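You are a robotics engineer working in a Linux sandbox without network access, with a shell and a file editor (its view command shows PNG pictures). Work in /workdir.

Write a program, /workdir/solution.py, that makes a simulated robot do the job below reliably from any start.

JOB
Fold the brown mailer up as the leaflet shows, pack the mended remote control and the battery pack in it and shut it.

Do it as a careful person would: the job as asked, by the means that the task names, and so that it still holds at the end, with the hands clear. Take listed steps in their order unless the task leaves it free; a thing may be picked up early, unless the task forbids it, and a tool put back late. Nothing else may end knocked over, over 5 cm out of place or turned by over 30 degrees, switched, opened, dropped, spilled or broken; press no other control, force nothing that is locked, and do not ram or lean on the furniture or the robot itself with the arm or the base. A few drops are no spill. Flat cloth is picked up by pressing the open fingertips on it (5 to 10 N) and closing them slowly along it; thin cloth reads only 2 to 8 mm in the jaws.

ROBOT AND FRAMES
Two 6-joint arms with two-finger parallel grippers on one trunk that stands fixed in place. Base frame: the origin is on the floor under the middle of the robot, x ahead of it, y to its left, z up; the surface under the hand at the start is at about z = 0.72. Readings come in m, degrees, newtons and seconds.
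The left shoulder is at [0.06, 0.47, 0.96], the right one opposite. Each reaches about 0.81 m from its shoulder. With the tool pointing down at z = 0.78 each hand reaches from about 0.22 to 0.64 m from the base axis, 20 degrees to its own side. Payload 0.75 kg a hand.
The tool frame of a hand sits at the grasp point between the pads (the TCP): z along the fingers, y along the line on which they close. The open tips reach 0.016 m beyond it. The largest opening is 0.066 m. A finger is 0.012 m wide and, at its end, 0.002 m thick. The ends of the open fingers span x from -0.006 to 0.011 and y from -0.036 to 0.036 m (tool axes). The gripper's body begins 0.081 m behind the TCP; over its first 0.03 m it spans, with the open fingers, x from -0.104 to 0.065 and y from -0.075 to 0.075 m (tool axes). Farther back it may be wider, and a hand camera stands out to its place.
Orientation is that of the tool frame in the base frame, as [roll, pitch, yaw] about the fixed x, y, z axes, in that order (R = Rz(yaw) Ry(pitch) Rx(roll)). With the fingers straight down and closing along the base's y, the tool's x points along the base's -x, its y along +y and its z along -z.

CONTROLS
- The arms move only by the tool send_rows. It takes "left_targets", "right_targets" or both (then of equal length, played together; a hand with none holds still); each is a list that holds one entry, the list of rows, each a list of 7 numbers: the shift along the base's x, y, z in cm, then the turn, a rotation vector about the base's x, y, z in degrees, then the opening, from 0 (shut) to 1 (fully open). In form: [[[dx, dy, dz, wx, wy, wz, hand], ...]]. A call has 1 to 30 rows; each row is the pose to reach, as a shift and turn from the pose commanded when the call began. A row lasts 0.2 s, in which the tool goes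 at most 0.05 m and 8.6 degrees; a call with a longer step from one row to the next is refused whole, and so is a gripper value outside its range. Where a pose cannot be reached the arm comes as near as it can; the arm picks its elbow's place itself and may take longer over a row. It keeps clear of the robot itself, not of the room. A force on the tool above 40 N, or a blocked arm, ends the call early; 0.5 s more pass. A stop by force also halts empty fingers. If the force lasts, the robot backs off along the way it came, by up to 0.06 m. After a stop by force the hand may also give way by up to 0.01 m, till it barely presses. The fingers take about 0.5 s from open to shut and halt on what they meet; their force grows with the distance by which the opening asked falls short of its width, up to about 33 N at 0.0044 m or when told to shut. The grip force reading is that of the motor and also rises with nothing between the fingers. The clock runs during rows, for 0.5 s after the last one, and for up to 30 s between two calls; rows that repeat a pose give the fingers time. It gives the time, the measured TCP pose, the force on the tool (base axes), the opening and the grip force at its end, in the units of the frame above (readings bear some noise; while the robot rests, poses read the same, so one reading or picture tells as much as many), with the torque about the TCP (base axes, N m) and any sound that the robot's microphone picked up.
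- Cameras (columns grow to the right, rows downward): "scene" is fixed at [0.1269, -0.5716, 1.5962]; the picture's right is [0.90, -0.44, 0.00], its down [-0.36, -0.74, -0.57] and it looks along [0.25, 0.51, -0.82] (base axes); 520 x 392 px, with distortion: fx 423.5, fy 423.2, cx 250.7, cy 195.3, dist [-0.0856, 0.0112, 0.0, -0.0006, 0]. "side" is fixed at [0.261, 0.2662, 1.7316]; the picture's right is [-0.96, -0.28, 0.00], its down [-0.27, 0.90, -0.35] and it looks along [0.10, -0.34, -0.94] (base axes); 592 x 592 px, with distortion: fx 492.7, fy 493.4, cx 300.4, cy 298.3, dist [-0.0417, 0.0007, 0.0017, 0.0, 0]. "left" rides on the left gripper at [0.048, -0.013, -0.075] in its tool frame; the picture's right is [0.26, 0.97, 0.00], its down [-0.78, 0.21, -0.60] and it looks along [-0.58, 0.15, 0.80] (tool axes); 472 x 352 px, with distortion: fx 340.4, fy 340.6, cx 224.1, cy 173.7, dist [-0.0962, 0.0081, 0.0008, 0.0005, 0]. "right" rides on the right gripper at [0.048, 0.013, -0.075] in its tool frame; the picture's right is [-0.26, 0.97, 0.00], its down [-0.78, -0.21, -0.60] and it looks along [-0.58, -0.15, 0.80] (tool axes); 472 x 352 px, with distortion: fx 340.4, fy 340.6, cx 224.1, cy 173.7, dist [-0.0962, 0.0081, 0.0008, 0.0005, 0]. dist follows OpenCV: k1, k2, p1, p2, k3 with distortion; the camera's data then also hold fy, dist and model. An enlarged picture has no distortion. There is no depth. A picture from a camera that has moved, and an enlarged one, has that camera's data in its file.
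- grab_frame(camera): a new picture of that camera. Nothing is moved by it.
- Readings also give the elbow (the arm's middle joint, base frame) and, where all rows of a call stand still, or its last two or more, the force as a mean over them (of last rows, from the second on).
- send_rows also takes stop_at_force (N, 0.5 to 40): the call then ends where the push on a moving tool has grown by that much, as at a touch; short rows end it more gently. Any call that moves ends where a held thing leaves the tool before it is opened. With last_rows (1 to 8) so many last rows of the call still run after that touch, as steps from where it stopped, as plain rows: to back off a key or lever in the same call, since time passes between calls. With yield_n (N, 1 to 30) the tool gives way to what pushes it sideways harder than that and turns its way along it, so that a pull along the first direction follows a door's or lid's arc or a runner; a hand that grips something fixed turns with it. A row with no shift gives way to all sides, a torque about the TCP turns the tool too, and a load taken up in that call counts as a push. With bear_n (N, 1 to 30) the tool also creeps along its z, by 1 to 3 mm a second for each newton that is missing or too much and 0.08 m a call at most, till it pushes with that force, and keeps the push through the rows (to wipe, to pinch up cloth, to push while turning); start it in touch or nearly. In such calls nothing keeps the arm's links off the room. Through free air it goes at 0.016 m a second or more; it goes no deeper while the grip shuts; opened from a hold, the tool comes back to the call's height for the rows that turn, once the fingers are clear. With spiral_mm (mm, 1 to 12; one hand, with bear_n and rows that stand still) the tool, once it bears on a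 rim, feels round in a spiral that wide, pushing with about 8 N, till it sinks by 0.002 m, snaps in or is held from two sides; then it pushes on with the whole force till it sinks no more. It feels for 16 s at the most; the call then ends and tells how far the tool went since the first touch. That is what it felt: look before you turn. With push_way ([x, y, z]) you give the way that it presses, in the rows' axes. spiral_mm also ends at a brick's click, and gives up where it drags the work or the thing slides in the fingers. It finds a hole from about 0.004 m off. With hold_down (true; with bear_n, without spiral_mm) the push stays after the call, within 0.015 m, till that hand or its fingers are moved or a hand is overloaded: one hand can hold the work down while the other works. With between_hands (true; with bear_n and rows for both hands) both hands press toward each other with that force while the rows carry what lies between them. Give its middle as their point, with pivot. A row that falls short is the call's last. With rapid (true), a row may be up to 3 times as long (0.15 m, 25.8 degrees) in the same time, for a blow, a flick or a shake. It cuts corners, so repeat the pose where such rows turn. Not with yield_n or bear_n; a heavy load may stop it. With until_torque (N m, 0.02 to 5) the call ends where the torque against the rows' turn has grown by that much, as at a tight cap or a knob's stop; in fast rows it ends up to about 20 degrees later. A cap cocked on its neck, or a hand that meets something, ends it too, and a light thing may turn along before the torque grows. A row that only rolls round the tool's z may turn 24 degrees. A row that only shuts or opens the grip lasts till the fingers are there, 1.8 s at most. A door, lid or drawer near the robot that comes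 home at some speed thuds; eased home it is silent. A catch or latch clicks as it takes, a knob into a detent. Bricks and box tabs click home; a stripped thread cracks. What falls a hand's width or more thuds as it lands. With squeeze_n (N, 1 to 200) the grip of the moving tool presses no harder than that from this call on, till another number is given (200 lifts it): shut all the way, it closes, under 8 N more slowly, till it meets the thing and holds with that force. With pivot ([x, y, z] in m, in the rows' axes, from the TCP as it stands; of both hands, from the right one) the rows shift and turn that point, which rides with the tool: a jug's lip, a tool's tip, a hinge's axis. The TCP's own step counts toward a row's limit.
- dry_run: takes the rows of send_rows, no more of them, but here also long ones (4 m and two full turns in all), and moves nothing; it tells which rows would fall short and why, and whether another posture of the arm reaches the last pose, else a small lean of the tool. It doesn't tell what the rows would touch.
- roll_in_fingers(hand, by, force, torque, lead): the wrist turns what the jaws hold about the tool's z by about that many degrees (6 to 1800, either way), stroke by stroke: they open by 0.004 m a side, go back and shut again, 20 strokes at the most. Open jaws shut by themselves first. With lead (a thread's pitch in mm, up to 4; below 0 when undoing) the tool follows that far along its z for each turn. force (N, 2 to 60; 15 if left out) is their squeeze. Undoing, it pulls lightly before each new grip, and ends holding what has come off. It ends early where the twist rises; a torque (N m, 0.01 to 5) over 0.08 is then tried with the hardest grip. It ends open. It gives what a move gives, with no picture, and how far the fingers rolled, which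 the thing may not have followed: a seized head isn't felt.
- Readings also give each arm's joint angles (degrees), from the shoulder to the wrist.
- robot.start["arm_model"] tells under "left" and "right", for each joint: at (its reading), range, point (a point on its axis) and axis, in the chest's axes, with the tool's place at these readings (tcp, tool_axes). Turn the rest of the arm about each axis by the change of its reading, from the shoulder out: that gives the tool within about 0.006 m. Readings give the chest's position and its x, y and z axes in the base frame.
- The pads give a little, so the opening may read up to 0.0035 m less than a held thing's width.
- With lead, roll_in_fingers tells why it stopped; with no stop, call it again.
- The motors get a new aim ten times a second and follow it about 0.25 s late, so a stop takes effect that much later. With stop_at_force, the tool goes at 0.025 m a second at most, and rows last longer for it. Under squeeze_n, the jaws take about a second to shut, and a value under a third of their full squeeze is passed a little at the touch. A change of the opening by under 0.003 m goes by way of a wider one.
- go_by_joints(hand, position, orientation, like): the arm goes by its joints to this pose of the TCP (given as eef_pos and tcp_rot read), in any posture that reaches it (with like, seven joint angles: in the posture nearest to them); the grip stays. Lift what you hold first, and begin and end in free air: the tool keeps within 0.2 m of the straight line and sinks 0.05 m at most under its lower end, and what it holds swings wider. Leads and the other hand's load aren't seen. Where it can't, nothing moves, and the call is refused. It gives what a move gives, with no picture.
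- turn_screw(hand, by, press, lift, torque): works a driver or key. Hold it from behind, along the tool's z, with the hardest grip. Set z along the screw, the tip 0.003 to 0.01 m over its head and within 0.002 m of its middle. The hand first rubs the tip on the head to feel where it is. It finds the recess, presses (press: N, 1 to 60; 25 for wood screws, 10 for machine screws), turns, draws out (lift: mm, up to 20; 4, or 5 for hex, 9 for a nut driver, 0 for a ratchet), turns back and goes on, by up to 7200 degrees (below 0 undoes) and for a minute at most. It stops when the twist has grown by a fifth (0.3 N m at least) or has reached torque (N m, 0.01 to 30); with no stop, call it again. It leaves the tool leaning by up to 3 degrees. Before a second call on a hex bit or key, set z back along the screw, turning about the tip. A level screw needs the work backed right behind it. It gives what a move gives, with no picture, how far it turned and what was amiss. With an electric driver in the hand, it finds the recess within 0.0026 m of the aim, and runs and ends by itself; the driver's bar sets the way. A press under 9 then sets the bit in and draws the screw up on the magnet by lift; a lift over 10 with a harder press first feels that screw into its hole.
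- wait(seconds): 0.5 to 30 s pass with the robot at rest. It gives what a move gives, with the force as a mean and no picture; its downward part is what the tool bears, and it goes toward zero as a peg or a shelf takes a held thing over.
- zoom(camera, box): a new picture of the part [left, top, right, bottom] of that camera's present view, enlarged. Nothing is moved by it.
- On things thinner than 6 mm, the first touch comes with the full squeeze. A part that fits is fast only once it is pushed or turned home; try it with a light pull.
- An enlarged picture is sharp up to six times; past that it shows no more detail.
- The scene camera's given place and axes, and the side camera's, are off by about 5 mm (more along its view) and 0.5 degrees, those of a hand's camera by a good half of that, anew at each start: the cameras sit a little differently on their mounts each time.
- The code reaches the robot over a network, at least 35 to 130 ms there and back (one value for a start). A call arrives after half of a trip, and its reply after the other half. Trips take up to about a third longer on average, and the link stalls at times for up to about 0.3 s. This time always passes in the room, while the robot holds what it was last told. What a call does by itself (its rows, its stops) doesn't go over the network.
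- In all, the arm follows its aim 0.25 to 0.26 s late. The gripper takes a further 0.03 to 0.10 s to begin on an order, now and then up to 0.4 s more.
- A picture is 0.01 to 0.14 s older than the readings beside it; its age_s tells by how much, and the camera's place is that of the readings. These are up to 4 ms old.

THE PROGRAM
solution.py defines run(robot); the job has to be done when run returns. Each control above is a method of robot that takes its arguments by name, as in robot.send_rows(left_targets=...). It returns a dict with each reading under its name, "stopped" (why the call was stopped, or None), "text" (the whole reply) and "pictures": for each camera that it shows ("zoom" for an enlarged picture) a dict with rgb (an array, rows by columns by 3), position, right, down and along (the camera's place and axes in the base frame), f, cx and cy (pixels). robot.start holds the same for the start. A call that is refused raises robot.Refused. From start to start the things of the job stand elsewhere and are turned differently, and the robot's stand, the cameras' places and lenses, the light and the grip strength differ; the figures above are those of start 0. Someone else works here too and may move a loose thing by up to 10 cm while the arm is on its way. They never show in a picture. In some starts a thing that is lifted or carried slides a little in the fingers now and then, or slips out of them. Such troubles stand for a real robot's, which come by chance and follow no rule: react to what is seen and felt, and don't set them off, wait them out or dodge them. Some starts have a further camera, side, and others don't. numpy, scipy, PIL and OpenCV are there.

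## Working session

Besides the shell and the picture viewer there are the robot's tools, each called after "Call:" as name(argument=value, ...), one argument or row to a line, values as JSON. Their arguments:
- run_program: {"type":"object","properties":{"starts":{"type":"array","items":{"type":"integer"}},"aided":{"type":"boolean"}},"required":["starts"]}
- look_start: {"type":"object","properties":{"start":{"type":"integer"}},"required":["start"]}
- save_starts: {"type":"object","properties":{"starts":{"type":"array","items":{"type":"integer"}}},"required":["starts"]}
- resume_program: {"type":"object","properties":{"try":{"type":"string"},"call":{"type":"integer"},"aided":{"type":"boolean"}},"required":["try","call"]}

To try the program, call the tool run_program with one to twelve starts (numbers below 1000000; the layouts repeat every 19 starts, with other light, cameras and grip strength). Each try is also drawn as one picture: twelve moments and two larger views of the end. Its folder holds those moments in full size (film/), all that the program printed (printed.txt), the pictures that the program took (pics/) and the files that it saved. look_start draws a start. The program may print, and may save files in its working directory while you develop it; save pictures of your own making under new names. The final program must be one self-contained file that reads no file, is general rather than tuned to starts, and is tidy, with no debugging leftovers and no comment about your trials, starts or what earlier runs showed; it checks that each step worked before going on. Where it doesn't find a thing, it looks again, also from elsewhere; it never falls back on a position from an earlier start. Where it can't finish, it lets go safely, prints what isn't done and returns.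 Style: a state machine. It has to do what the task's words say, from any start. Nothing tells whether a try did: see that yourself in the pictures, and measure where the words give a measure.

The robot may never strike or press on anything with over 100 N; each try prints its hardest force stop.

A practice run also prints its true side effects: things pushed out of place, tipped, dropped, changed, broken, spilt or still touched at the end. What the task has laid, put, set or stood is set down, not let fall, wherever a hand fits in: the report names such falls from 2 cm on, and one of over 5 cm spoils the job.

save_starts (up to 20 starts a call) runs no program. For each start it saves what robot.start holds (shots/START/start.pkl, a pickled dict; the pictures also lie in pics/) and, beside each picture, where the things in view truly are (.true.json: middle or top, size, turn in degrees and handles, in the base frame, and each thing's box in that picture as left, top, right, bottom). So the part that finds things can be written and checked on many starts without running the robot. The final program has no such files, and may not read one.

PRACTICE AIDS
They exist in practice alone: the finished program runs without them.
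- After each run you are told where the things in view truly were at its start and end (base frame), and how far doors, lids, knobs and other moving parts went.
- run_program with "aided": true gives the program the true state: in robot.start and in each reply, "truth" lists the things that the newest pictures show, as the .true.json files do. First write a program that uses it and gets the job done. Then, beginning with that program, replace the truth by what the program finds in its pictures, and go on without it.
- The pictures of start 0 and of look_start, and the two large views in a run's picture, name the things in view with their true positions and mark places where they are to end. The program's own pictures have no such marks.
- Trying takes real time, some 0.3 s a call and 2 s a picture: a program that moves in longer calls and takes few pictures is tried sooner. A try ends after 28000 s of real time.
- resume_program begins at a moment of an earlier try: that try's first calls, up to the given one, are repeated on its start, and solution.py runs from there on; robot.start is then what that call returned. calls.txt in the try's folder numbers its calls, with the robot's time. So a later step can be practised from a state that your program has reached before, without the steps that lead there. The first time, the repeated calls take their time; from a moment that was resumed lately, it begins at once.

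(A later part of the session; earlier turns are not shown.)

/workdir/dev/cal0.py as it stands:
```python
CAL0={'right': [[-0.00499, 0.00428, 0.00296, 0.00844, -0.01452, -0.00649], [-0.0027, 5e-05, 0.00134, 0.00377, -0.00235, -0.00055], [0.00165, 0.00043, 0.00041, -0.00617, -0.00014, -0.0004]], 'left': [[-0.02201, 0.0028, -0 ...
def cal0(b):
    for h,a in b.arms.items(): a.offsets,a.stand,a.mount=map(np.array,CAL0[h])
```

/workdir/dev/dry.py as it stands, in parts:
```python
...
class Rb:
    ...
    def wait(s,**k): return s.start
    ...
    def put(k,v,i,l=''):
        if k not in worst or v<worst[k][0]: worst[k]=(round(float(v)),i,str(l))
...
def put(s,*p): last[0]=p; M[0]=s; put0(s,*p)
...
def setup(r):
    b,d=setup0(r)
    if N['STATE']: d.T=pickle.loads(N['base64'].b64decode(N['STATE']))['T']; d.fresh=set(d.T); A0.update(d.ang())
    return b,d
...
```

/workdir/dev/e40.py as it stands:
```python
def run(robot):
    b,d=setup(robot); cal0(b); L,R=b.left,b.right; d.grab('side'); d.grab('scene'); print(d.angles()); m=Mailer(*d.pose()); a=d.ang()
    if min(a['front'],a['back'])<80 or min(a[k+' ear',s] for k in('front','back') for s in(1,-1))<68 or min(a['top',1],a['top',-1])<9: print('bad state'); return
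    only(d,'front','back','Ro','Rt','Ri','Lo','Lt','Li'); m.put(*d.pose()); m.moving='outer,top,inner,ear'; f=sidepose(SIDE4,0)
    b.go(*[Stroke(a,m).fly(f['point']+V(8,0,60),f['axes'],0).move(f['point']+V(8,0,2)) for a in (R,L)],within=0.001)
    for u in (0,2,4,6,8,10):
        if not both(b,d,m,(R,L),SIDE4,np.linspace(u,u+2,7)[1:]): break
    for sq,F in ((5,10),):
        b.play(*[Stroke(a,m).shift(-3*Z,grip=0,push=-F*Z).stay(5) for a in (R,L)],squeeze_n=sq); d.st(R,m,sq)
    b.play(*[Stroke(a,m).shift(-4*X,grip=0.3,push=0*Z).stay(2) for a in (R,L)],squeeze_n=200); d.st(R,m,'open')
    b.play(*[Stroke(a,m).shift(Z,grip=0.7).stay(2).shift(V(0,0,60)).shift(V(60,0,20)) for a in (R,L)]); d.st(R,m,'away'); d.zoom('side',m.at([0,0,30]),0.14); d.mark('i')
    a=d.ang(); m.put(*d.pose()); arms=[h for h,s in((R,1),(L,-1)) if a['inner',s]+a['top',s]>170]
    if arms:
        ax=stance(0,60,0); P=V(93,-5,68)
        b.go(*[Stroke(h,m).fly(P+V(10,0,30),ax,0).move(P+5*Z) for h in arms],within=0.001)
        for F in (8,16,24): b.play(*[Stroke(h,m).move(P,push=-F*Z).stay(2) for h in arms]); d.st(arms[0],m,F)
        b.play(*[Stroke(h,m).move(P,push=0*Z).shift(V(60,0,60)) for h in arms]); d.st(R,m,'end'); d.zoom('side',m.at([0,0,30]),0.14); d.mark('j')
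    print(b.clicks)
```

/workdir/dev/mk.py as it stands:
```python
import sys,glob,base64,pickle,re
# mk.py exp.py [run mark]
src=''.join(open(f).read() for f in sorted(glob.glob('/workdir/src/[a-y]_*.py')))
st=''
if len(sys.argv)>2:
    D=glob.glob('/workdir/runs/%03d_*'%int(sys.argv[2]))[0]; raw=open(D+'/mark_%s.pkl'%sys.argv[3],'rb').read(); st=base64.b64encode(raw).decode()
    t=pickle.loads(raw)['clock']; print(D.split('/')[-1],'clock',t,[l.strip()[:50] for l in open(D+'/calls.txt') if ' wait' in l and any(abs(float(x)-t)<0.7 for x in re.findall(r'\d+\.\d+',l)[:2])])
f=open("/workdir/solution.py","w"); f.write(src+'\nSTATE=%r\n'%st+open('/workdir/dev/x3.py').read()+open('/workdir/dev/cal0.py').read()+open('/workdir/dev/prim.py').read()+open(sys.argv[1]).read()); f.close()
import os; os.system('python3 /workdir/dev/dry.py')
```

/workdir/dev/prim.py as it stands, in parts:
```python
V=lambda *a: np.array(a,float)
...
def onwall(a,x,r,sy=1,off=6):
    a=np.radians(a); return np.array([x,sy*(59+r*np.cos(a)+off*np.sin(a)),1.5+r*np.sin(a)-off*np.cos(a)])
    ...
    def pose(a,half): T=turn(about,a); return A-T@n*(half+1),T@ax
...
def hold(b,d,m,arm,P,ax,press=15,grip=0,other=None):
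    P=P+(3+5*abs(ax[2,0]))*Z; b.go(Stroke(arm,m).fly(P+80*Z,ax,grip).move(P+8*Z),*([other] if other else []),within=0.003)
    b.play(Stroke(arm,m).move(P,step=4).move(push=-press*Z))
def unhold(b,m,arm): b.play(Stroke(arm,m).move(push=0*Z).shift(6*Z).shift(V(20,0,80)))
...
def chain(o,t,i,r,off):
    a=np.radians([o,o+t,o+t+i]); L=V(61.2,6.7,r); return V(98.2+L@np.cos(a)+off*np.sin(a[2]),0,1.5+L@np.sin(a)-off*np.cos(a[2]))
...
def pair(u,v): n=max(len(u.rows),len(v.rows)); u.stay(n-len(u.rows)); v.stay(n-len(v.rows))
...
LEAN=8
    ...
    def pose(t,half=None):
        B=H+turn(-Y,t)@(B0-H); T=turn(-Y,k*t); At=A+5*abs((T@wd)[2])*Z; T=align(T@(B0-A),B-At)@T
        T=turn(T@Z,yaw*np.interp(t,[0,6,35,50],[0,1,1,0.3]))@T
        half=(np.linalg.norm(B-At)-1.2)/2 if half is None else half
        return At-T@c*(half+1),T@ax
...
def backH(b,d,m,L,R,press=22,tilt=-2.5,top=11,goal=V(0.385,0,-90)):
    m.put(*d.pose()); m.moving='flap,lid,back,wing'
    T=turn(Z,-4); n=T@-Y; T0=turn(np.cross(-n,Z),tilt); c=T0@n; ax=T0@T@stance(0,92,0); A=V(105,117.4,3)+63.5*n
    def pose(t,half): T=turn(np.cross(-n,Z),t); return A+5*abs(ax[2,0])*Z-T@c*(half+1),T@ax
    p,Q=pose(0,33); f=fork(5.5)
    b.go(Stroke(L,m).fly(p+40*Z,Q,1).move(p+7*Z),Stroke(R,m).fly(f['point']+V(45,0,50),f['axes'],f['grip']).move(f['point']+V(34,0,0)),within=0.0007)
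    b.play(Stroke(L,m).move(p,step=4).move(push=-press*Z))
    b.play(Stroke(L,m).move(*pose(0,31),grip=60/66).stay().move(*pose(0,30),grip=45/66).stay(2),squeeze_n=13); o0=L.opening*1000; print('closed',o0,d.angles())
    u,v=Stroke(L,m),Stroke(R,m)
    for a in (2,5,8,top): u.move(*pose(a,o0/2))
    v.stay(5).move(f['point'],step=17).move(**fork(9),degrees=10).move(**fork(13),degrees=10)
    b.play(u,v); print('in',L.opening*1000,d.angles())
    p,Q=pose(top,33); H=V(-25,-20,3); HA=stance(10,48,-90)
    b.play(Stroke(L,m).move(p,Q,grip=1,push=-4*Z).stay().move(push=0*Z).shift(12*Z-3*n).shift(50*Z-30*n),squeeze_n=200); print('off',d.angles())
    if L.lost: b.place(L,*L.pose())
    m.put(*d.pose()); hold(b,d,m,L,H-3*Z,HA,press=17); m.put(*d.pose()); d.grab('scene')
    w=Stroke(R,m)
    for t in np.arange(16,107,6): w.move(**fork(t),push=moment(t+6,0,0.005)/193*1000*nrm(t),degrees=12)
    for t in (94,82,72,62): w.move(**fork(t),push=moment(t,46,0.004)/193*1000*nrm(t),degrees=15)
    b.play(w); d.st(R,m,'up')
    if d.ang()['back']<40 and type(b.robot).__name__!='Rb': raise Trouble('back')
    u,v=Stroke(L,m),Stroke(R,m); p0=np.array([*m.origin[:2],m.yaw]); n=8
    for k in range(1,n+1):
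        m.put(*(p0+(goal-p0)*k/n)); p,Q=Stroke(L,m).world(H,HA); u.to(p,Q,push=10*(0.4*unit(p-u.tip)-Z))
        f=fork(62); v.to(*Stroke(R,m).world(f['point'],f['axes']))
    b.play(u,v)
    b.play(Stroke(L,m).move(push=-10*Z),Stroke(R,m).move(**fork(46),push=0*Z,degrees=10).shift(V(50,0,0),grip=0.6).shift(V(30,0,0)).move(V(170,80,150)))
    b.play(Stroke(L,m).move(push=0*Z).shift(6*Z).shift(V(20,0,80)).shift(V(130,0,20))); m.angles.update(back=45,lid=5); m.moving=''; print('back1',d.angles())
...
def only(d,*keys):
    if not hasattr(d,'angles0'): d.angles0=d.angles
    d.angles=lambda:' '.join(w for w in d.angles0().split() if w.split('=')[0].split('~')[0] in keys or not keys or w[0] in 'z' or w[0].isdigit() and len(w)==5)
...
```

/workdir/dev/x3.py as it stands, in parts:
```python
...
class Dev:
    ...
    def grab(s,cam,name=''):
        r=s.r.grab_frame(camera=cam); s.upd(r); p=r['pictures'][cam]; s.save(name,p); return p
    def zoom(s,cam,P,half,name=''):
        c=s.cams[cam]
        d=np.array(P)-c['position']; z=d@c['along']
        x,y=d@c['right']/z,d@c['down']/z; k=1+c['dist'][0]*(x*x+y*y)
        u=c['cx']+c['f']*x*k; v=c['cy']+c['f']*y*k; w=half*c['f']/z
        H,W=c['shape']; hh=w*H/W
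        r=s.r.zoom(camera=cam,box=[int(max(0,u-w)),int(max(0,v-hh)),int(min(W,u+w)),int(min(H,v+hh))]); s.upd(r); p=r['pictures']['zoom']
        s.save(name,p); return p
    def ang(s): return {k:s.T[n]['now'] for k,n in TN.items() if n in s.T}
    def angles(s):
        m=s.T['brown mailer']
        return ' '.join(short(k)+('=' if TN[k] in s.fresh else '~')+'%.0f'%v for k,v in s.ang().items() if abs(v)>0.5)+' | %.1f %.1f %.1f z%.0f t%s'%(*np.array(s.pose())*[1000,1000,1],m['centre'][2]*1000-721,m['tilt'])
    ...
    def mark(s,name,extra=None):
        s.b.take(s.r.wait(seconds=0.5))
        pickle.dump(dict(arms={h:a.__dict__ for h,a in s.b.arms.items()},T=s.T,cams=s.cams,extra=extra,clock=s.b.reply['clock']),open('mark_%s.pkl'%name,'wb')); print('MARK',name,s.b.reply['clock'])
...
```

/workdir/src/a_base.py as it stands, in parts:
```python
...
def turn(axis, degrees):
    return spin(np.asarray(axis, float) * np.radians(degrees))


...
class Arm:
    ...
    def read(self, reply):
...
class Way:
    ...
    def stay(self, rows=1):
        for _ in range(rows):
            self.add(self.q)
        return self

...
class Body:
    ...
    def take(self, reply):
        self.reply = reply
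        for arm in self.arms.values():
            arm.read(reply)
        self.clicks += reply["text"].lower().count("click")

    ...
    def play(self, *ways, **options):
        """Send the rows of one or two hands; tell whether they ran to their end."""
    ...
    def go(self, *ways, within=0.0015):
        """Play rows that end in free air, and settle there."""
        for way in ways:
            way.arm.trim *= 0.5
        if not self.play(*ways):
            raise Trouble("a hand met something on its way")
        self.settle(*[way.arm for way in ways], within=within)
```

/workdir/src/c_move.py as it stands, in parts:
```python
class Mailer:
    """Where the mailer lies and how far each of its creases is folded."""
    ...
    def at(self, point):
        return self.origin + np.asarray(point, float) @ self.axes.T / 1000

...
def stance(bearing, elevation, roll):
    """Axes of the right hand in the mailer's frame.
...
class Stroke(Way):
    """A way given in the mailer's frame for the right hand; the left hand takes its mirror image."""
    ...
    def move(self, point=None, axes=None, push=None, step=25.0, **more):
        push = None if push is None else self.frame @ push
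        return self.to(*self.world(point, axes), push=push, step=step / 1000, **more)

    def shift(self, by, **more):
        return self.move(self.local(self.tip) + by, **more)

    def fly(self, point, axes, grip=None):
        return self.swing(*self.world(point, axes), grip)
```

```bash
cd /workdir
cat >> dev/prim.py <<'E'
def tippose(Bx,Bz,el,w,Fx,Fz,lean,y=-6):
    ax=turn(X,lean)@turn(Z,-8+lean)@stance(0,el,-90); e=np.radians(el)
    return dict(point=V(Bx,y,Bz)+V(np.sin(e),0,-np.cos(e))*w/2,axes=ax,grip=w/66,push=V(Fx,0,Fz))
def rollrow(o,t,i,r,el,Ax,Fx,Fz):
    B=chain(o,t,i,r,np.interp(o+t+i,[103,180,225,270],[3.7,2.5,2,1.5]))
    return (B[0],B[2],el,np.clip((Ax-B[0])/np.sin(np.radians(el)),0,66),Fx,Fz,LEAN)
RAISE=np.array([(229,4,58,0,0,0,0),(214,15,58,0,-2.5,0,0),(192,28,58,0,-2.5,0,0),(170,40,58,0,-3.5,0,0),(157,48,58,0,-4,0,2),(143,60,60,0,-3,0,4),(124,69,62,0,-2.2,0,6),(104,73,64,0,-2.2,0,8)],float)
ROLL=np.array([(192,82,72,66,0,0,4),(152,99,72,66,-0.7,0,6),(117,108,72,66,-1,0,8)]+[rollrow(*r) for r in [(77,40,9,45,72,170,-1.6,-1),(82,58,11,45,72,150,-1.4,-2),(87,78,12,45,72,130,-1,-2.7),(89,91,13,45,74,110,-1,-3),
 (90,92,30,45,81,103,-1,-3.5),(90,92,50,45,87,101,-1,-4),(90,91,70,45,90,100,-1,-4),(90,86,94,45,90,99.7,0,-5)]],float)
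def table(b,d,m,arms,T,u0,u1,per=3,log=True):
    ws=[Stroke(a,m) for a in arms]
    for u in np.linspace(u0,u1,int(abs(u1-u0)*per)+1)[1:]:
        for w in ws: w.move(**tippose(*[np.interp(u,np.arange(len(T)),c) for c in T.T]),degrees=15)
        pair(*ws)
    ok=b.play(*ws)
    if log: d.st(arms[0],m,'%4.1f'%u1)
    return ok
def raise_sides(b,d,m,L,R):
    m.put(*d.pose()); m.moving='outer,top,inner,ear'; f=tippose(*RAISE[0])
    b.go(*[Stroke(a,m).fly(f['point']+V(8,0,60),f['axes'],0).move(f['point']+V(8,0,2)) for a in (R,L)],within=0.001)
    for u in ((0,3),(3,5),(5,7)): table(b,d,m,(R,L),RAISE,*u)
    b.take(b.robot.wait(seconds=4))
    b.play(*[Stroke(a,m).move(V(130,-6,70),push=0*Z).move(V(205,-6,66)) for a in (R,L)]); d.st(R,m,'rest')
def roll_sides(b,d,m,L,R):
    m.put(*d.pose()); f=tippose(*ROLL[0]); b.go(*[Stroke(a,m).move(**f) for a in (R,L)],within=0.001)
    for u in ((0,2),(2,4),(4,6)): table(b,d,m,(R,L),ROLL,*u)
    b.take(b.robot.wait(seconds=5))
    for u in ((6,8),(8,10)): table(b,d,m,(R,L),ROLL,*u)
E
python3 - <<'E'
e=open('/workdir/dev/e40.py').read()
a=e.index("m.put(*d.pose()); m.moving="); z=e.index("    for sq,F in")
e=e[:a]+"raise_sides(b,d,m,L,R); roll_sides(b,d,m,L,R)\n"+e[z:]
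open('/workdir/dev/e40.py','w').write(e)
E
python3 dev/mk.py dev/e40.py 63 g | cut -c1-250
```

```text
DRY FAIL Trouble('the right arm cannot reach there') [(817, "only(d,'front','back','Ro','Rt','Ri','Lo','Lt','Li'); raise_sides(b,d,m,L,R); roll_sides(b,d,m,L,R)"), (806, 'for u in ((0,3),(3,5),(5,7)): table(b,d,m,(R,L),RAISE,*u)')]
063_start0 clock 271.2 ['111 271.2 s wait']
```

Call:
resume_program(
  try="063_start0",
  call=111,
  aided=true,
)

```text
start 0: the program crashed; ended at 283 s after 8 calls; force stops 0; side effects: none; picture: runs/065_start0/film.png
truly, at the start (base frame, m): brown mailer middle [0.339, 0.045, 0.721], turned -97.0 degrees; mended remote control middle [0.27, -0.321, 0.728], turned -86.0 degrees; brown mailer inside top [0.343, 0.044, 0.723], turned -97.0 degrees; battery pack middle [0.475, -0.362, 0.728], turned -88.0 degrees; brown mailer back wall middle [0.428, 0.034, 0.721], turned to -0.0 degrees (shut 90.0, open 0.0); brown mailer front wall middle [0.25, 0.055, 0.721], turned to 0.0 degrees (shut 90.0, open 0.0); brown mailer left outer wall middle [0.354, 0.173, 0.721], turned to -0.0 degrees (shut 90.0, open 0.0); brown mailer right outer wall middle [0.324, -0.083, 0.721], turned to -0.0 degrees (shut 90.0, open 0.0); brown mailer left back ear middle [0.441, 0.155, 0.721], turned to 0.0 degrees (shut 90.0, open 0.0); brown mailer right back ear middle [0.412, -0.086, 0.721], turned to 0.0 degrees (shut 90.0, open 0.0); brown mailer left front ear middle [0.265, 0.175, 0.721], turned to -0.0 degrees (shut 90.0, open 0.0); brown mailer left wall top middle [0.358, 0.206, 0.721], turned to 0.0 degrees (shut 90.0, open 0.0); brown mailer right front ear middle [0.237, -0.065, 0.721], turned to -0.0 degrees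 (shut 90.0, open 0.0); brown mailer lid middle [0.515, 0.024, 0.721], turned to -0.0 degrees (shut 90.0, open 0.0); brown mailer right wall top middle [0.32, -0.117, 0.721], turned to 0.0 degrees (shut 90.0, open 0.0); brown mailer right inner wall middle [0.316, -0.15, 0.721], turned to 0.0 degrees (shut 90.0, open 0.0)
truly, at the end (base frame, m): brown mailer middle [0.365, 0.074, 0.722], turned -90.0 degrees; mended remote control middle [0.27, -0.321, 0.728], turned -86.0 degrees; brown mailer inside top [0.369, 0.074, 0.723], turned -90.0 degrees; battery pack middle [0.475, -0.362, 0.728], turned -88.0 degrees; brown mailer left front ear middle [0.328, 0.174, 0.754], turned to 79.5 degrees (shut 90.0, open 0.0); brown mailer right inner wall middle [0.364, -0.12, 0.732], turned to 0.8 degrees (shut 90.0, open 0.0); brown mailer left back ear middle [0.403, 0.176, 0.754], turned to 75.1 degrees (shut 90.0, open 0.0); brown mailer front wall middle [0.302, 0.074, 0.752], turned to 83.2 degrees (shut 90.0, open 0.0); brown mailer right wall top middle [0.365, -0.088, 0.722], turned to 15.7 degrees (shut 90.0, open 0.0); brown mailer left outer wall middle [0.365, 0.203, 0.722], turned to 0.9 degrees (shut 90.0, open 0.0); brown mailer left lid wing middle [0.438, 0.184, 0.84], turned to 1.4 degrees (shut 90.0, open 0.0); brown mailer back wall middle [0.428, 0.074, 0.752], turned to 82.7 degrees (shut 90.0, open 0.0); brown mailer left inner wall middle [0.365, 0.25, 0.755], turned to 7.8 degrees (shut 90.0, open 0.0); brown mailer lid middle [0.438, 0.074, 0.839], turned to 0.6 degrees (shut 90.0, open 0.0); brown mailer right outer wall middle [0.365, -0.055, 0.722], turned to -0.0 degrees (shut 90.0, open 0.0); brown mailer left wall top middle [0.365, 0.236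, 0.725], turned to 56.8 degrees (shut 90.0, open 0.0)
truly, parts that move: brown mailer back wall turns from 90 (shut) to 0 (open) degrees: -0 at the start, -0 to 82.7 on the way, 82.7 at the end; brown mailer front wall turns from 90 (shut) to 0 (open) degrees: 0 at the start, 0 to 85 on the way, 83.2 at the end; brown mailer left outer wall turns from 90 (shut) to 0 (open) degrees: -0 at the start, -0 to 10.1 on the way, 0.9 at the end; brown mailer right outer wall turns from 90 (shut) to 0 (open) degrees: -0 at the start, -0 to 1.3 on the way, -0 at the end; brown mailer left back ear turns from 90 (shut) to 0 (open) degrees: 0 at the start, 0 to 77.4 on the way, 75.1 at the end; brown mailer right back ear turns from 90 (shut) to 0 (open) degrees: 0 at the start, 0 to 73.4 on the way, 73.1 at the end; brown mailer left front ear turns from 90 (shut) to 0 (open) degrees: -0 at the start, -0 to 79.5 on the way, 79.5 at the end; brown mailer left wall top turns from 90 (shut) to 0 (open) degrees: 0 at the start, 0 to 111.6 on the way, 56.8 at the end
front~86 back~92 lid~1 flap~1 Rfe=77 Rbe=73 Rw=-1 Rt=11 Ri=-1 Lfe=79 Lbe=75 Lw=1 Lt=15 Li=-1 | 367.5 -3.0 -89.5 z1 t0
 3.0 r tip [166.7  -4.9  41.9] miss [-3.3  1.1  1.9] F [ 3.9 -0.3 -1.6] op 0.0 | front=85 back~92 Ro=1 Rt=32 Ri=9 Lo=10 Lt=112 Li=19 368.9 z0
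 5.0 r tip [137.2  -7.   62. ] miss [-5.8 -1.   2. ] F [ 0.4  0.8 -2. ] op 0.0 | front=83 back=83 Rt=16 Ri=1 Lo=1 Lt=57 Li=8 365.0 z1
Traceback (most recent call last):
  File "solution.py", line 817, in run
    only(d,'front','back','Ro','Rt','Ri','Lo','Lt','Li'); raise_sides(b,d,m,L,R); roll_sides(b,d,m,L,R)
                                                          ~~~~~~~~~~~^^^^^^^^^^^
  File "solution.py", line 806, in raise_sides
    for u in ((0,3),(3,5),(5,7)): table(b,d,m,(R,L),RAISE,*u)
                                  ~~~~~^^^^^^^^^^^^^^^^^^^^^^
  File "solution.py", line 798, in table
    for w in ws: w.move(**tippose(*[np.interp(u,np.arange(len(T)),c) for c in T.T]),degrees=15)
                 ~~~~~~^^^^^^^^^^^^^^^^^^^^^^^^^^^^^^^^^^^^^^^^^^^^^^^^^^^^^^^^^^^^^^^^^^^^^^^^
  File "solution.py", line 434, in move
    return self.to(*self.world(point, axes), push=push, step=step / 1000, **more)
           ~~~~~~~^^^^^^^^^^^^^^^^^^^^^^^^^^^^^^^^^^^^^^^^^^^^^^^^^^^^^^^^^^^^^^^
  File "solution.py", line 217, in to
    self.add(self.arm.joints_for(self.tip + (tip - self.tip) * s, spin(about * s) @ self.R))
    ~~~~~~~~^^^^^^^^^^^^^^^^^^^^^^^^^^^^^^^^^^^^^^^^^^^^^^^^^^^^^^^^^^^^^^^^^^^^^^^^^^^^^^^^
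  File "solution.py", line 201, in add
    raise Trouble("the %s arm cannot reach there" % self.arm.name)
<run_path>.Trouble: the right arm cannot reach there
```

```bash
cd /workdir
cat >> dev/prim.py <<'E'
RAISE=np.array([(229,4,75,0,0,0,0),(217,17,75,0,-2.5,0,0),(197,29,75,0,-2.5,0,0),(174,39,75,0,-2.5,0,2),(155,46,75,0,-3.5,0,5),(141,58,75,0,-3,0,7),(124,68,75,0,-2.2,0,8),(104,73,75,0,-2.2,0,8)],float)
def table(b,d,m,arm,T,u0,u1,per=3,log=True):
    w=Stroke(arm,m)
    for u in np.linspace(u0,u1,int(abs(u1-u0)*per)+1)[1:]: w.move(**tippose(*[np.interp(u,np.arange(len(T)),c) for c in T.T]),degrees=15)
    ok=b.play(w)
    if log: d.st(arm,m,'%4.1f'%u1)
    return ok
def raise_side(b,d,m,a):
    m.put(*d.pose()); m.moving='outer,top,inner,ear'; f=tippose(*RAISE[0])
    b.go(Stroke(a,m).fly(f['point']+V(8,0,60),f['axes'],0).move(f['point']+V(8,0,2)),within=0.001)
    for u in ((0,4),(4,7)): table(b,d,m,a,RAISE,*u)
    b.take(b.robot.wait(seconds=4))
    b.play(Stroke(a,m).move(V(130,-6,70),push=0*Z).move(V(205,-6,66))); d.st(a,m,'rest')
def roll_side(b,d,m,a):
    m.put(*d.pose()); f=tippose(*ROLL[0]); b.go(Stroke(a,m).move(**f),within=0.001)
    for u in ((0,4),(4,6)): table(b,d,m,a,ROLL,*u)
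    b.take(b.robot.wait(seconds=5))
    for u in ((6,9),(9,10)): table(b,d,m,a,ROLL,*u)
    b.play(Stroke(a,m).shift(-3*Z,grip=0,push=-10*Z).stay(5),squeeze_n=5); d.st(a,m,'sq')
    b.play(Stroke(a,m).shift(-4*X,grip=0.3,push=0*Z).stay(2),squeeze_n=200); d.st(a,m,'open')
    b.play(Stroke(a,m).shift(-6*X,grip=0.7).stay(2)); d.st(a,m,'wide'); A=d.ang(); s=-a.side
    if A['inner',s]+A['top',s]<170 and type(b.robot).__name__!='Rb': return False
    b.play(Stroke(a,m).shift(V(0,0,65)).shift(V(30,0,10))); m.put(*d.pose()); ax=stance(0,60,0); P=V(93,-5,68)
    b.go(Stroke(a,m).fly(P+V(10,0,30),ax,0).move(P+5*Z),within=0.001)
    for F in (8,16,24): b.play(Stroke(a,m).move(P,push=-F*Z).stay(2)); d.st(a,m,F)
    return True
E
python3 - <<'E'
e=open('/workdir/dev/e40.py').read()
a=e.index("    only(d,")
e=e[:a]+"""    hold(b,d,m,L,V(154,0,0),stance(0,46,0),press=18,grip=1); only(d,'front','back','Ro','Rt','Ri','Rfe','Rbe')
    raise_side(b,d,m,R)
    if roll_side(b,d,m,R):
        b.play(Stroke(R,m).move(push=-15*Z)); unhold(b,m,L); only(d,'front','back','Lo','Lt','Li','Lfe','Lbe'); d.mark('i')
        raise_side(b,d,m,L); roll_side(b,d,m,L)
        b.play(*[Stroke(h,m).move(push=0*Z).shift(V(0,0,30)).shift(V(60,0,30)) for h in (L,R)])
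    d.zoom('side',m.at([0,0,30]),0.14); print(d.angles0(),b.clicks); d.mark('j')
"""
open('/workdir/dev/e40.py','w').write(e)
E
python3 dev/mk.py dev/e40.py 63 g | cut -c1-250
```

```text
line [844, 823, 333] of 9 {'rroom': (5, 8, '[  31.   29.  122.   31.   24. -170.]')}
line [845, 828, 333] of 2 {'rroom': (7, 1, '[  32.   17.  124.   27.   29. -168.]')}
line [845, 837, 333] of 10 {'r:flap': (6, 2, 'rail')}
line [845, 838] of 3 {'r:Rw': (5, 0, 'rail')}
line [845, 838] of 3 {'r:Rw': (5, 0, 'rail')}
line [845, 838] of 3 {'r:Rw': (5, 0, 'rail')}
line [846] of 1 {'r:Rw': (5, 0, 'rail')}
line [847, 823, 333] of 11 {'lroom': (1, 10, '[-30.  28. 123. -36.  23. 174.]')}
line [847, 824, 818] of 12 {'lroom': (4, 0, '[-32.  28. 121. -35.  24. 171.]')}
line [847, 828, 333] of 2 {'lroom': (3, 1, '[-32.  17. 124. -32.  28. 172.]')}
line [847, 829, 818] of 12 {'lroom': (6, 0, '[-34.  17. 123. -30.  28. 169.]')}
line [847, 829, 818] of 6 {'l:Lw': (7, 1, 'cam')}
line [847, 837, 333] of 10 {'l:flap': (6, 2, 'rail')}
line [847, 838] of 3 {'l:Lw': (4, 0, 'rail')}
line [847, 838] of 3 {'l:Lw': (4, 0, 'rail')}
line [847, 838] of 3 {'l:Lw': (4, 0, 'rail')}
line [848] of 6 {'l:Lw': (4, 0, 'rail'), 'r:Rw': (5, 0, 'rail')}
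dry ok, about 70 s
063_start0 clock 271.2 ['111 271.2 s wait']
```

```bash
cd /workdir && python3 - <<'E'
p=open('dev/prim.py').read()
p=p.replace("""@stance(0,el,-90); e=np.radians(el)
    return dict(point=V(Bx,y,Bz)""","""@stance(0,el,np.interp(Bx,[110,180],[-90,-78])); e=np.radians(el)
    return dict(point=V(Bx,y,Bz)""")
p=p.replace("m.put(*d.pose()); ax=stance(0,60,0); P=V(93,-5,68)","m.put(*d.pose()); ax=tippose(93,0,84,0,0,0,8)['axes']; P=V(93,-6,66)")
open('dev/prim.py','w').write(p)
E
python3 dev/mk.py dev/e40.py 63 g | cut -c1-250
```

```text
line [847, 829, 818] of 6 {'l:Lw': (7, 1, 'cam')}
dry ok, about 67 s
063_start0 clock 271.2 ['111 271.2 s wait']
```

Call:
resume_program(
  try="063_start0",
  call=111,
  aided=true,
)

```text
start 0: the program ran to its end; ended at 312 s after 23 calls; force stops 0; side effects: post box left side is still touched; picture: runs/066_start0/film.png
truly, at the start (base frame, m): brown mailer middle [0.339, 0.045, 0.721], turned -97.0 degrees; mended remote control middle [0.27, -0.321, 0.728], turned -86.0 degrees; brown mailer inside top [0.343, 0.044, 0.723], turned -97.0 degrees; battery pack middle [0.475, -0.362, 0.728], turned -88.0 degrees; brown mailer back wall middle [0.428, 0.034, 0.721], turned to -0.0 degrees (shut 90.0, open 0.0); brown mailer front wall middle [0.25, 0.055, 0.721], turned to 0.0 degrees (shut 90.0, open 0.0); brown mailer left outer wall middle [0.354, 0.173, 0.721], turned to -0.0 degrees (shut 90.0, open 0.0); brown mailer right outer wall middle [0.324, -0.083, 0.721], turned to -0.0 degrees (shut 90.0, open 0.0); brown mailer left back ear middle [0.441, 0.155, 0.721], turned to 0.0 degrees (shut 90.0, open 0.0); brown mailer right back ear middle [0.412, -0.086, 0.721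], turned to 0.0 degrees (shut 90.0, open 0.0); brown mailer left front ear middle [0.265, 0.175, 0.721], turned to -0.0 degrees (shut 90.0, open 0.0); brown mailer left wall top middle [0.358, 0.206, 0.721], turned to 0.0 degrees (shut 90.0, open 0.0); brown mailer right front ear middle [0.237, -0.065, 0.721], turned to -0.0 degrees (shut 90.0, open 0.0); brown mailer lid middle [0.515, 0.024, 0.721], turned to -0.0 degrees (shut 90.0, open 0.0); brown mailer right wall top middle [0.32, -0.117, 0.721], turned to 0.0 degrees (shut 90.0, open 0.0); brown mailer right inner wall middle [0.316, -0.15, 0.721], turned to 0.0 degrees (shut 90.0, open 0.0)
truly, at the end (base frame, m): brown mailer middle [0.376, 0.002, 0.722], turned -87.0 degrees; mended remote control middle [0.27, -0.321, 0.728], turned -86.0 degrees; brown mailer inside top [0.38, 0.002, 0.723], turned -87.0 degrees; battery pack middle [0.475, -0.362, 0.728], turned -88.0 degrees; brown mailer left wall top middle [0.367, 0.164, 0.722], turned to 15.4 degrees (shut 90.0, open 0.0); brown mailer right front ear middle [0.346, -0.101, 0.753], turned to 77.6 degrees (shut 90.0, open 0.0); brown mailer left inner wall middle [0.365, 0.196, 0.73], turned to -0.9 degrees (shut 90.0, open 0.0); brown mailer left outer wall middle [0.369, 0.13, 0.721], turned to -0.3 degrees (shut 90.0, open 0.0); brown mailer right back ear middle [0.418, -0.099, 0.753], turned to 73.4 degrees (shut 90.0, open 0.0); brown mailer right outer wall middle [0.384, -0.127, 0.722], turned to 0.0 degrees (shut 90.0, open 0.0); brown mailer left back ear middle [0.407, 0.105, 0.753], turned to 75.1 degrees (shut 90.0, open 0.0); brown mailer left front ear middle [0.335, 0.099, 0.753], turned to 79.3 degrees (shut 90.0, open 0.0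); brown mailer right wall top middle [0.386, -0.16, 0.724], turned to 34.3 degrees (shut 90.0, open 0.0); brown mailer right inner wall middle [0.387, -0.179, 0.751], turned to 24.5 degrees (shut 90.0, open 0.0); brown mailer front wall middle [0.315, -0.002, 0.752], turned to 84.9 degrees (shut 90.0, open 0.0); brown mailer back wall middle [0.438, 0.005, 0.752], turned to 85.4 degrees (shut 90.0, open 0.0)
truly, parts that move: brown mailer back wall turns from 90 (shut) to 0 (open) degrees: -0 at the start, -0 to 85.6 on the way, 85.4 at the end; brown mailer front wall turns from 90 (shut) to 0 (open) degrees: 0 at the start, 0 to 86.2 on the way, 84.9 at the end; brown mailer left outer wall turns from 90 (shut) to 0 (open) degrees: -0 at the start, -0.3 to -0 on the way, -0.3 at the end; brown mailer right outer wall turns from 90 (shut) to 0 (open) degrees: -0 at the start, -0.3 to 7 on the way, 0 at the end; brown mailer left back ear turns from 90 (shut) to 0 (open) degrees: 0 at the start, 0 to 75.1 on the way, 75.1 at the end; brown mailer right back ear turns from 90 (shut) to 0 (open) degrees: 0 at the start, 0 to 73.4 on the way, 73.4 at the end; brown mailer left front ear turns from 90 (shut) to 0 (open) degrees: -0 at the start, -0 to 79.3 on the way, 79.3 at the end; brown mailer left wall top turns from 90 (shut) to 0 (open) degrees: 0 at the start, 0 to 15.4 on the way, 15.4 at the end
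front~86 back~92 lid~1 flap~1 Rfe=77 Rbe=73 Rw=-1 Rt=11 Ri=-1 Lfe=79 Lbe=75 Lw=1 Lt=15 Li=-1 | 367.5 -3.0 -89.5 z1 t0
 4.0 r tip [146.3   1.1  59.9] miss [-8.7  7.1 13.9] F [ 4.4 -1.8  1.8] op 0.3 | front~85 back~86 Rfe=77 Rbe=73 Ro=7 Rt=50 Ri=52 376.0 z1
 7.0 r tip [97.1 -6.3 74.6] miss [-6.9 -0.3  1.6] F [ 3.2 -2.5  2. ] op 0.3 | front=85 back~86 Rfe=77 Rbe=73 Rt=34 Ri=24 376.0 z1
rest r tip [202.8  -4.6  65.4] miss [-2.2  1.4 -0.6] F [-3.1  1.8 -1.8] op 0.3 | front~85 back~86 Rfe=77 Rbe=73 Rt=34 Ri=24 376.1 z1
 4.0 r tip [96.1 -8.  80.5] miss [ 1.  -2.  -0.2] F [ 2.6 -2.4  1.5] op 65.4 | front=85 back~86 Rfe=77 Rbe=73 Rt=34 Ri=24 376.3 z1
 6.0 r tip [81.3 -8.  43.7] miss [ 2.2 -2.  -2.3] F [ 3.2 -3.   1.6] op 65.4 | front=85 back~86 Rfe=77 Rbe=73 Rt=34 Ri=24 376.3 z1
 9.0 r tip [89.9 -8.9 18.9] miss [ 2.3 -2.9 -1.7] F [ 3.4 -3.1  1.2] op 25.1 | front=84 back=85 Rfe=84 Rbe=73 Rt=34 Ri=24 376.4 z1
10.0 r tip [100.8  -9.9  11.1] miss [ 5.9 -3.9 -7. ] F [-4.   3.1 -1.6] op 9.3 | front=84 back~85 Rfe=81 Rbe=73 Rt=34 Ri=24 376.4 z1
sq r tip [102.6 -10.    9.6] miss [ 7.8 -4.  -5.6] F [-1.3  1.2  1.8] op 3.9 | front=86 back~85 Rfe=81 Rbe=73 Rt=34 Ri=24 376.4 z1
open r tip [97.5 -6.6 13.5] miss [ 6.7 -0.6 -1.7] F [ 1.6 -1.8  0.2] op 20.5 | front=85 back=85 Rfe=78 Rbe=73 Rt=34 Ri=24 376.4 z1
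wide r tip [89.1 -5.3 17.4] miss [4.2 0.7 2.2] F [ 4.5 -3.1  1. ] op 46.1 | front=85 back=85 Rfe=78 Rbe=73 Rt=34 Ri=24 376.4 z1
front=85 back=85 lid~1 flap~1 Rfe=78 Rbe=73 Rw~-1 Rt=34 Ri=24 Lfe=79 Lbe=75 Lw~1 Lt=15 Li=-1 | 376.4 1.7 -86.7 z1 t0 0
MARK j 312.0
```

```bash
cd /workdir
cat >> dev/prim.py <<'E'
def rimrow(o,t,i,r,el,Ax,Fx,Fz):
    phi=o+t+i; deep=58.4-r
    B=chain(o,t,i,58.4,1.5)+V(1.5+deep*np.tan(np.radians(el-67)),0,-deep) if phi<103 else chain(o,t,i,r,np.interp(phi,[103,180,225,270],[3.7,2.5,2,1.5]))
    return (B[0],B[2],el,np.clip((Ax-B[0])/np.sin(np.radians(el)),0,66),Fx,Fz,np.interp(phi,[40,110],[0,LEAN]))
def side(b,d,m,a,t0):
    m.put(*d.pose()); m.moving='outer,top,inner,ear'; r=58.4-(65*np.sin(np.radians(t0))-3)
    T=np.array([rimrow(o,t,i,r,*x) for o,t,i,*x in [(0,t0,0,76,0,-3,0),(2,t0+9,5,76,0,-3.5,0),(14,33,10,76,0,-2.5,0),(31,40,13,76,0,-2,0),(50,42,13,74,175,-1.8,0),(66,47,13,72,170,-1.8,-0.7),(72,64,13,70,150,-1.5,-2),(76,84,12,70,130,-1,-2.7),
      (85,93,12,72,116,-1,-3),(90,92,25,80,104,-1,-3.5),(90,92,50,87,101,-1,-4),(90,91,70,90,100,-1,-4),(90,86,94,90,99.7,0,-5)]])
    f=tippose(*T[0]); p=f['point']
    b.go(Stroke(a,m).fly(p+V(9,0,60),f['axes'],0).move(p+V(9,0,0)),within=0.001)
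    b.play(Stroke(a,m).move(p-2*X,step=5,push=-2*X)); d.st(a,m,'touch')
    for u in ((0,2),(2,5),(5,8)): table(b,d,m,a,T,*u)
    b.take(b.robot.wait(seconds=5))
    for u in ((8,11),(11,12)): table(b,d,m,a,T,*u)
    b.play(Stroke(a,m).shift(-3*Z,grip=0,push=-10*Z).stay(5),squeeze_n=5); d.st(a,m,'sq')
    b.play(Stroke(a,m).shift(-4*X,grip=0.3,push=0*Z).stay(2),squeeze_n=200); d.st(a,m,'open')
    b.play(Stroke(a,m).shift(-6*X,grip=0.7).stay(2)); d.st(a,m,'wide'); A=d.ang(); s=-a.side
    if A['inner',s]+A['top',s]<170 and type(b.robot).__name__!='Rb': return False
    b.play(Stroke(a,m).shift(V(0,0,65)).shift(V(30,0,10))); m.put(*d.pose()); ax=tippose(93,0,84,0,0,0,8)['axes']; P=V(93,-6,66)
    b.go(Stroke(a,m).fly(P+V(10,0,30),ax,0).move(P+5*Z),within=0.001)
    for F in (8,16,24): b.play(Stroke(a,m).move(P,push=-F*Z).stay(2)); d.st(a,m,F)
    return True
E
python3 - <<'E'
e=open('/workdir/dev/e40.py').read()
e=e.replace("    raise_side(b,d,m,R)\n    if roll_side(b,d,m,R):","    if side(b,d,m,R,a['top',1]-1):").replace("raise_side(b,d,m,L); roll_side(b,d,m,L)","side(b,d,m,L,a['top',-1]-1)")
open('/workdir/dev/e40.py','w').write(e)
E
python3 dev/mk.py dev/e40.py 63 g | cut -c1-250
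```

```text
line [868, 851, 818] of 9 {'l:Lw': (7, 4, 'cam')}
dry ok, about 57 s
063_start0 clock 271.2 ['111 271.2 s wait']
```

Call:
resume_program(
  try="063_start0",
  call=111,
  aided=true,
)

```text
start 0: the program ran to its end; ended at 300 s after 18 calls; force stops 0; side effects: post box left side is still touched; picture: runs/067_start0/film.png
truly, at the start (base frame, m): brown mailer middle [0.339, 0.045, 0.721], turned -97.0 degrees; mended remote control middle [0.27, -0.321, 0.728], turned -86.0 degrees; brown mailer inside top [0.343, 0.044, 0.723], turned -97.0 degrees; battery pack middle [0.475, -0.362, 0.728], turned -88.0 degrees; brown mailer back wall middle [0.428, 0.034, 0.721], turned to -0.0 degrees (shut 90.0, open 0.0); brown mailer front wall middle [0.25, 0.055, 0.721], turned to 0.0 degrees (shut 90.0, open 0.0); brown mailer left outer wall middle [0.354, 0.173, 0.721], turned to -0.0 degrees (shut 90.0, open 0.0); brown mailer right outer wall middle [0.324, -0.083, 0.721], turned to -0.0 degrees (shut 90.0, open 0.0); brown mailer left back ear middle [0.441, 0.155, 0.721], turned to 0.0 degrees (shut 90.0, open 0.0); brown mailer right back ear middle [0.412, -0.086, 0.721], turned to 0.0 degrees (shut 90.0, open 0.0); brown mailer left front ear middle [0.265, 0.175, 0.721], turned to -0.0 degrees (shut 90.0, open 0.0); brown mailer left wall top middle [0.358, 0.206, 0.721], turned to 0.0 degrees (shut 90.0, open 0.0); brown mailer right front ear middle [0.237, -0.065, 0.721], turned to -0.0 degrees (shut 90.0, open 0.0); brown mailer lid middle [0.515, 0.024, 0.721], turned to -0.0 degrees (shut 90.0, open 0.0); brown mailer right wall top middle [0.32, -0.117, 0.721], turned to 0.0 degrees (shut 90.0,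 open 0.0); brown mailer right inner wall middle [0.316, -0.15, 0.721], turned to 0.0 degrees (shut 90.0, open 0.0)
truly, at the end (base frame, m): brown mailer middle [0.368, -0.003, 0.722], turned -89.0 degrees; mended remote control middle [0.27, -0.321, 0.728], turned -86.0 degrees; brown mailer inside top [0.372, -0.003, 0.723], turned -89.0 degrees; battery pack middle [0.475, -0.362, 0.728], turned -88.0 degrees; brown mailer left wall top middle [0.367, 0.16, 0.722], turned to 15.4 degrees (shut 90.0, open 0.0); brown mailer right front ear middle [0.332, -0.104, 0.754], turned to 77.6 degrees (shut 90.0, open 0.0); brown mailer left inner wall middle [0.366, 0.192, 0.73], turned to -0.9 degrees (shut 90.0, open 0.0); brown mailer left outer wall middle [0.367, 0.126, 0.721], turned to -0.3 degrees (shut 90.0, open 0.0); brown mailer right outer wall middle [0.37, -0.132, 0.723], turned to 2.3 degrees (shut 90.0, open 0.0); brown mailer right back ear middle [0.406, -0.105, 0.753], turned to 73.4 degrees (shut 90.0, open 0.0); brown mailer left back ear middle [0.403, 0.099, 0.753], turned to 75.1 degrees (shut 90.0, open 0.0); brown mailer left front ear middle [0.33, 0.097, 0.754], turned to 79.2 degrees (shut 90.0, open 0.0); brown mailer right wall top middle [0.37, -0.165, 0.726], turned to 36.3 degrees (shut 90.0, open 0.0); brown mailer front wall middle [0.306, -0.003, 0.752], turned to 83.2 degrees (shut 90.0, open 0.0); brown mailer right inner wall middle [0.37, -0.191, 0.747], turned to -0.9 degrees (shut 90.0, open 0.0); brown mailer back wall middle [0.43, -0.002, 0.752], turned to 85.2 degrees (shut 90.0, open 0.0)
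truly, parts that move: brown mailer back wall turns from 90 (shut) to 0 (open) degrees: -0 at the start, -0 to 85.6 on the way, 85.2 at the end; brown mailer front wall turns from 90 (shut) to 0 (open) degrees: 0 at the start, 0 to 86.2 on the way, 83.2 at the end; brown mailer left outer wall turns from 90 (shut) to 0 (open) degrees: -0 at the start, -0.3 to -0 on the way, -0.3 at the end; brown mailer right outer wall turns from 90 (shut) to 0 (open) degrees: -0 at the start, -0 to 11 on the way, 2.3 at the end; brown mailer left back ear turns from 90 (shut) to 0 (open) degrees: 0 at the start, 0 to 75.1 on the way, 75.1 at the end; brown mailer right back ear turns from 90 (shut) to 0 (open) degrees: 0 at the start, 0 to 73.4 on the way, 73.4 at the end; brown mailer left front ear turns from 90 (shut) to 0 (open) degrees: -0 at the start, -0 to 79.3 on the way, 79.2 at the end; brown mailer left wall top turns from 90 (shut) to 0 (open) degrees: 0 at the start, 0 to 15.4 on the way, 15.4 at the end
front~86 back~92 lid~1 flap~1 Rfe=77 Rbe=73 Rw=-1 Rt=11 Ri=-1 Lfe=79 Lbe=75 Lw=1 Lt=15 Li=-1 | 367.5 -3.0 -89.5 z1 t0
touch r tip [228.3  -4.9   1.1] miss [ 3.7  1.1 -1.9] F [ 7.8 -4.1  3.7] op 0.3 | front=85 back~86 Rfe=77 Rbe=73 Rt=10 Ri=-2 367.8 z1
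 2.0 r tip [195.1  -3.1  61.2] miss [-3.   2.9  0.6] F [ 2.8  2.  -4. ] op 0.3 | front~85 back~86 Rfe=77 Rbe=73 Ro=11 Rt=39 Ri=12 368.3 z1
 5.0 r tip [120.3  -6.6  96.1] miss [-5.  -0.6  0.6] F [ 1.8 -2.6  1.2] op 66.0 | front~85 back~86 Rfe=77 Rbe=73 Ro=2 Rt=37 Ri=-1 368.4 z1
 8.0 r tip [79.  -8.6 43.4] miss [ 0.1 -2.6 -2.9] F [ 3.8 -1.7  1.1] op 66.0 | front=85 back~86 Rfe=77 Rbe=73 Ro=2 Rt=37 Ri=-1 368.4 z1
11.0 r tip [86.1 -8.2 13.6] miss [-0.8 -2.2 -2.6] F [ 3.6 -2.   1.8] op 26.2 | front=85 back=85 Rfe=86 Rbe=73 Ro=2 Rt=37 Ri=-1 368.3 z1
12.0 r tip [ 97.8 -10.6   5.8] miss [ 3.  -4.6 -7.7] F [-3.5  2.6 -2.5] op 9.0 | front=85 back=85 Rfe=83 Rbe=73 Ro=2 Rt=37 Ri=-1 368.3 z1
sq r tip [ 98.2 -10.    4.2] miss [ 3.3 -4.  -6.3] F [-1.6  0.   5.9] op 3.5 | front=86 back=85 Rfe=85 Rbe=73 Ro=2 Rt=37 Ri=-1 368.3 z1
open r tip [91.9 -5.1 10.6] miss [1.  0.9 0.1] F [ 3.  -1.7  0.8] op 19.6 | front=83 back=85 Rfe=84 Rbe=73 Ro=2 Rt=36 Ri=-1 368.3 z1
wide r tip [84.9 -5.6 11. ] miss [0.  0.4 0.5] F [ 3.3 -1.6  0.7] op 46.6 | front=83 back=85 Rfe=78 Rbe=73 Ro=2 Rt=36 Ri=-1 368.3 z1
front=83 back=85 lid~1 flap~1 Rfe=78 Rbe=73 Rw~-1 Ro=2 Rt=36 Ri=-1 Lfe=79 Lbe=75 Lw~1 Lt=15 Li=-1 | 368.3 -2.7 -89.4 z1 t0 0
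MARK j 300.0
```

```bash
cd /workdir
cat >> dev/prim.py <<'E'
def clamp(b,d,m,a,press=10):
    m.put(*d.pose()); m.moving='front'; ax=stance(0,58,0); p=onwall(d.ang().get('front',88) if type(b.robot).__name__!='Rb' else 88,45,46,-1,0)
    b.go(Stroke(a,m).fly(p+V(25,0,60),ax,0.45).move(p),within=0.001)
    b.play(Stroke(a,m).move(grip=0).stay(2).move(push=-press*Z),squeeze_n=200); m.moving=''; d.st(a,m,'clamp')
def unclamp(b,m,a): b.play(Stroke(a,m).move(push=0*Z).shift(Z,grip=0.5).stay(2).shift(V(25,0,60)).shift(V(70,0,20)))
RAISE=np.array([(216,8,-1,0),(205,22,-2.5,1),(190,38,-2.5,1),(165,58,-2.5,1),(149,75,-2,0.7),(122,87,-1.6,0),(93,91,-1.6,0)],float)
def raise_side(b,d,m,a):
    m.put(*d.pose()); m.moving='outer,top,inner,ear'; ax=stance(-6,52,0); off=V(3.9,-6,-3.1)
    p=V(RAISE[0,0],0,RAISE[0,1])+off; b.go(Stroke(a,m).fly(p+V(24,0,50),ax,0).move(p+V(14,0,1)),within=0.001)
    for rows in (RAISE[:4],RAISE[4:]):
        w=Stroke(a,m)
        for x,z,Fx,Fz in rows: w.move(V(x,0,z)+off,push=V(Fx,0,Fz),step=9)
        b.play(w); d.st(a,m,'raise')
    b.take(b.robot.wait(seconds=4))
    b.play(Stroke(a,m).move(V(130,-6,80),push=0*Z).move(V(205,-6,66))); d.st(a,m,'rest')
E
cat > dev/e41.py <<'E'
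def run(robot):
    b,d=setup(robot); cal0(b); L,R=b.left,b.right; d.grab('side'); d.grab('scene'); print(d.angles()); m=Mailer(*d.pose()); a=d.ang()
    only(d,'front','back','Ro','Rt','Ri','Rfe','Rbe'); clamp(b,d,m,L)
    raise_side(b,d,m,R)
    if (d.ang()['outer',1]>25 or type(b.robot).__name__=='Rb') and roll_side(b,d,m,R):
        b.play(Stroke(R,m).move(push=0*Z).shift(V(0,0,30)).shift(V(30,0,30))); unclamp(b,m,L); only(d,'front','back','Lo','Lt','Li','Lfe','Lbe'); d.mark('i'); clamp(b,d,m,R)
        raise_side(b,d,m,L); roll_side(b,d,m,L)
        b.play(Stroke(L,m).move(push=0*Z).shift(V(0,0,30)).shift(V(60,0,30))); unclamp(b,m,R)
    d.zoom('side',m.at([0,0,30]),0.14); print(d.angles0(),b.clicks); d.mark('j')
E
python3 dev/mk.py dev/e41.py 63 g | cut -c1-250
```

```text
line [882, 866] of 10 {'l:front': (3, 0, 'fing')}
line [883, 829, 818] of 6 {'l:Lw': (7, 1, 'cam')}
line [884, 866] of 10 {'r:front': (3, 0, 'fing')}
dry ok, about 80 s
063_start0 clock 271.2 ['111 271.2 s wait']
```

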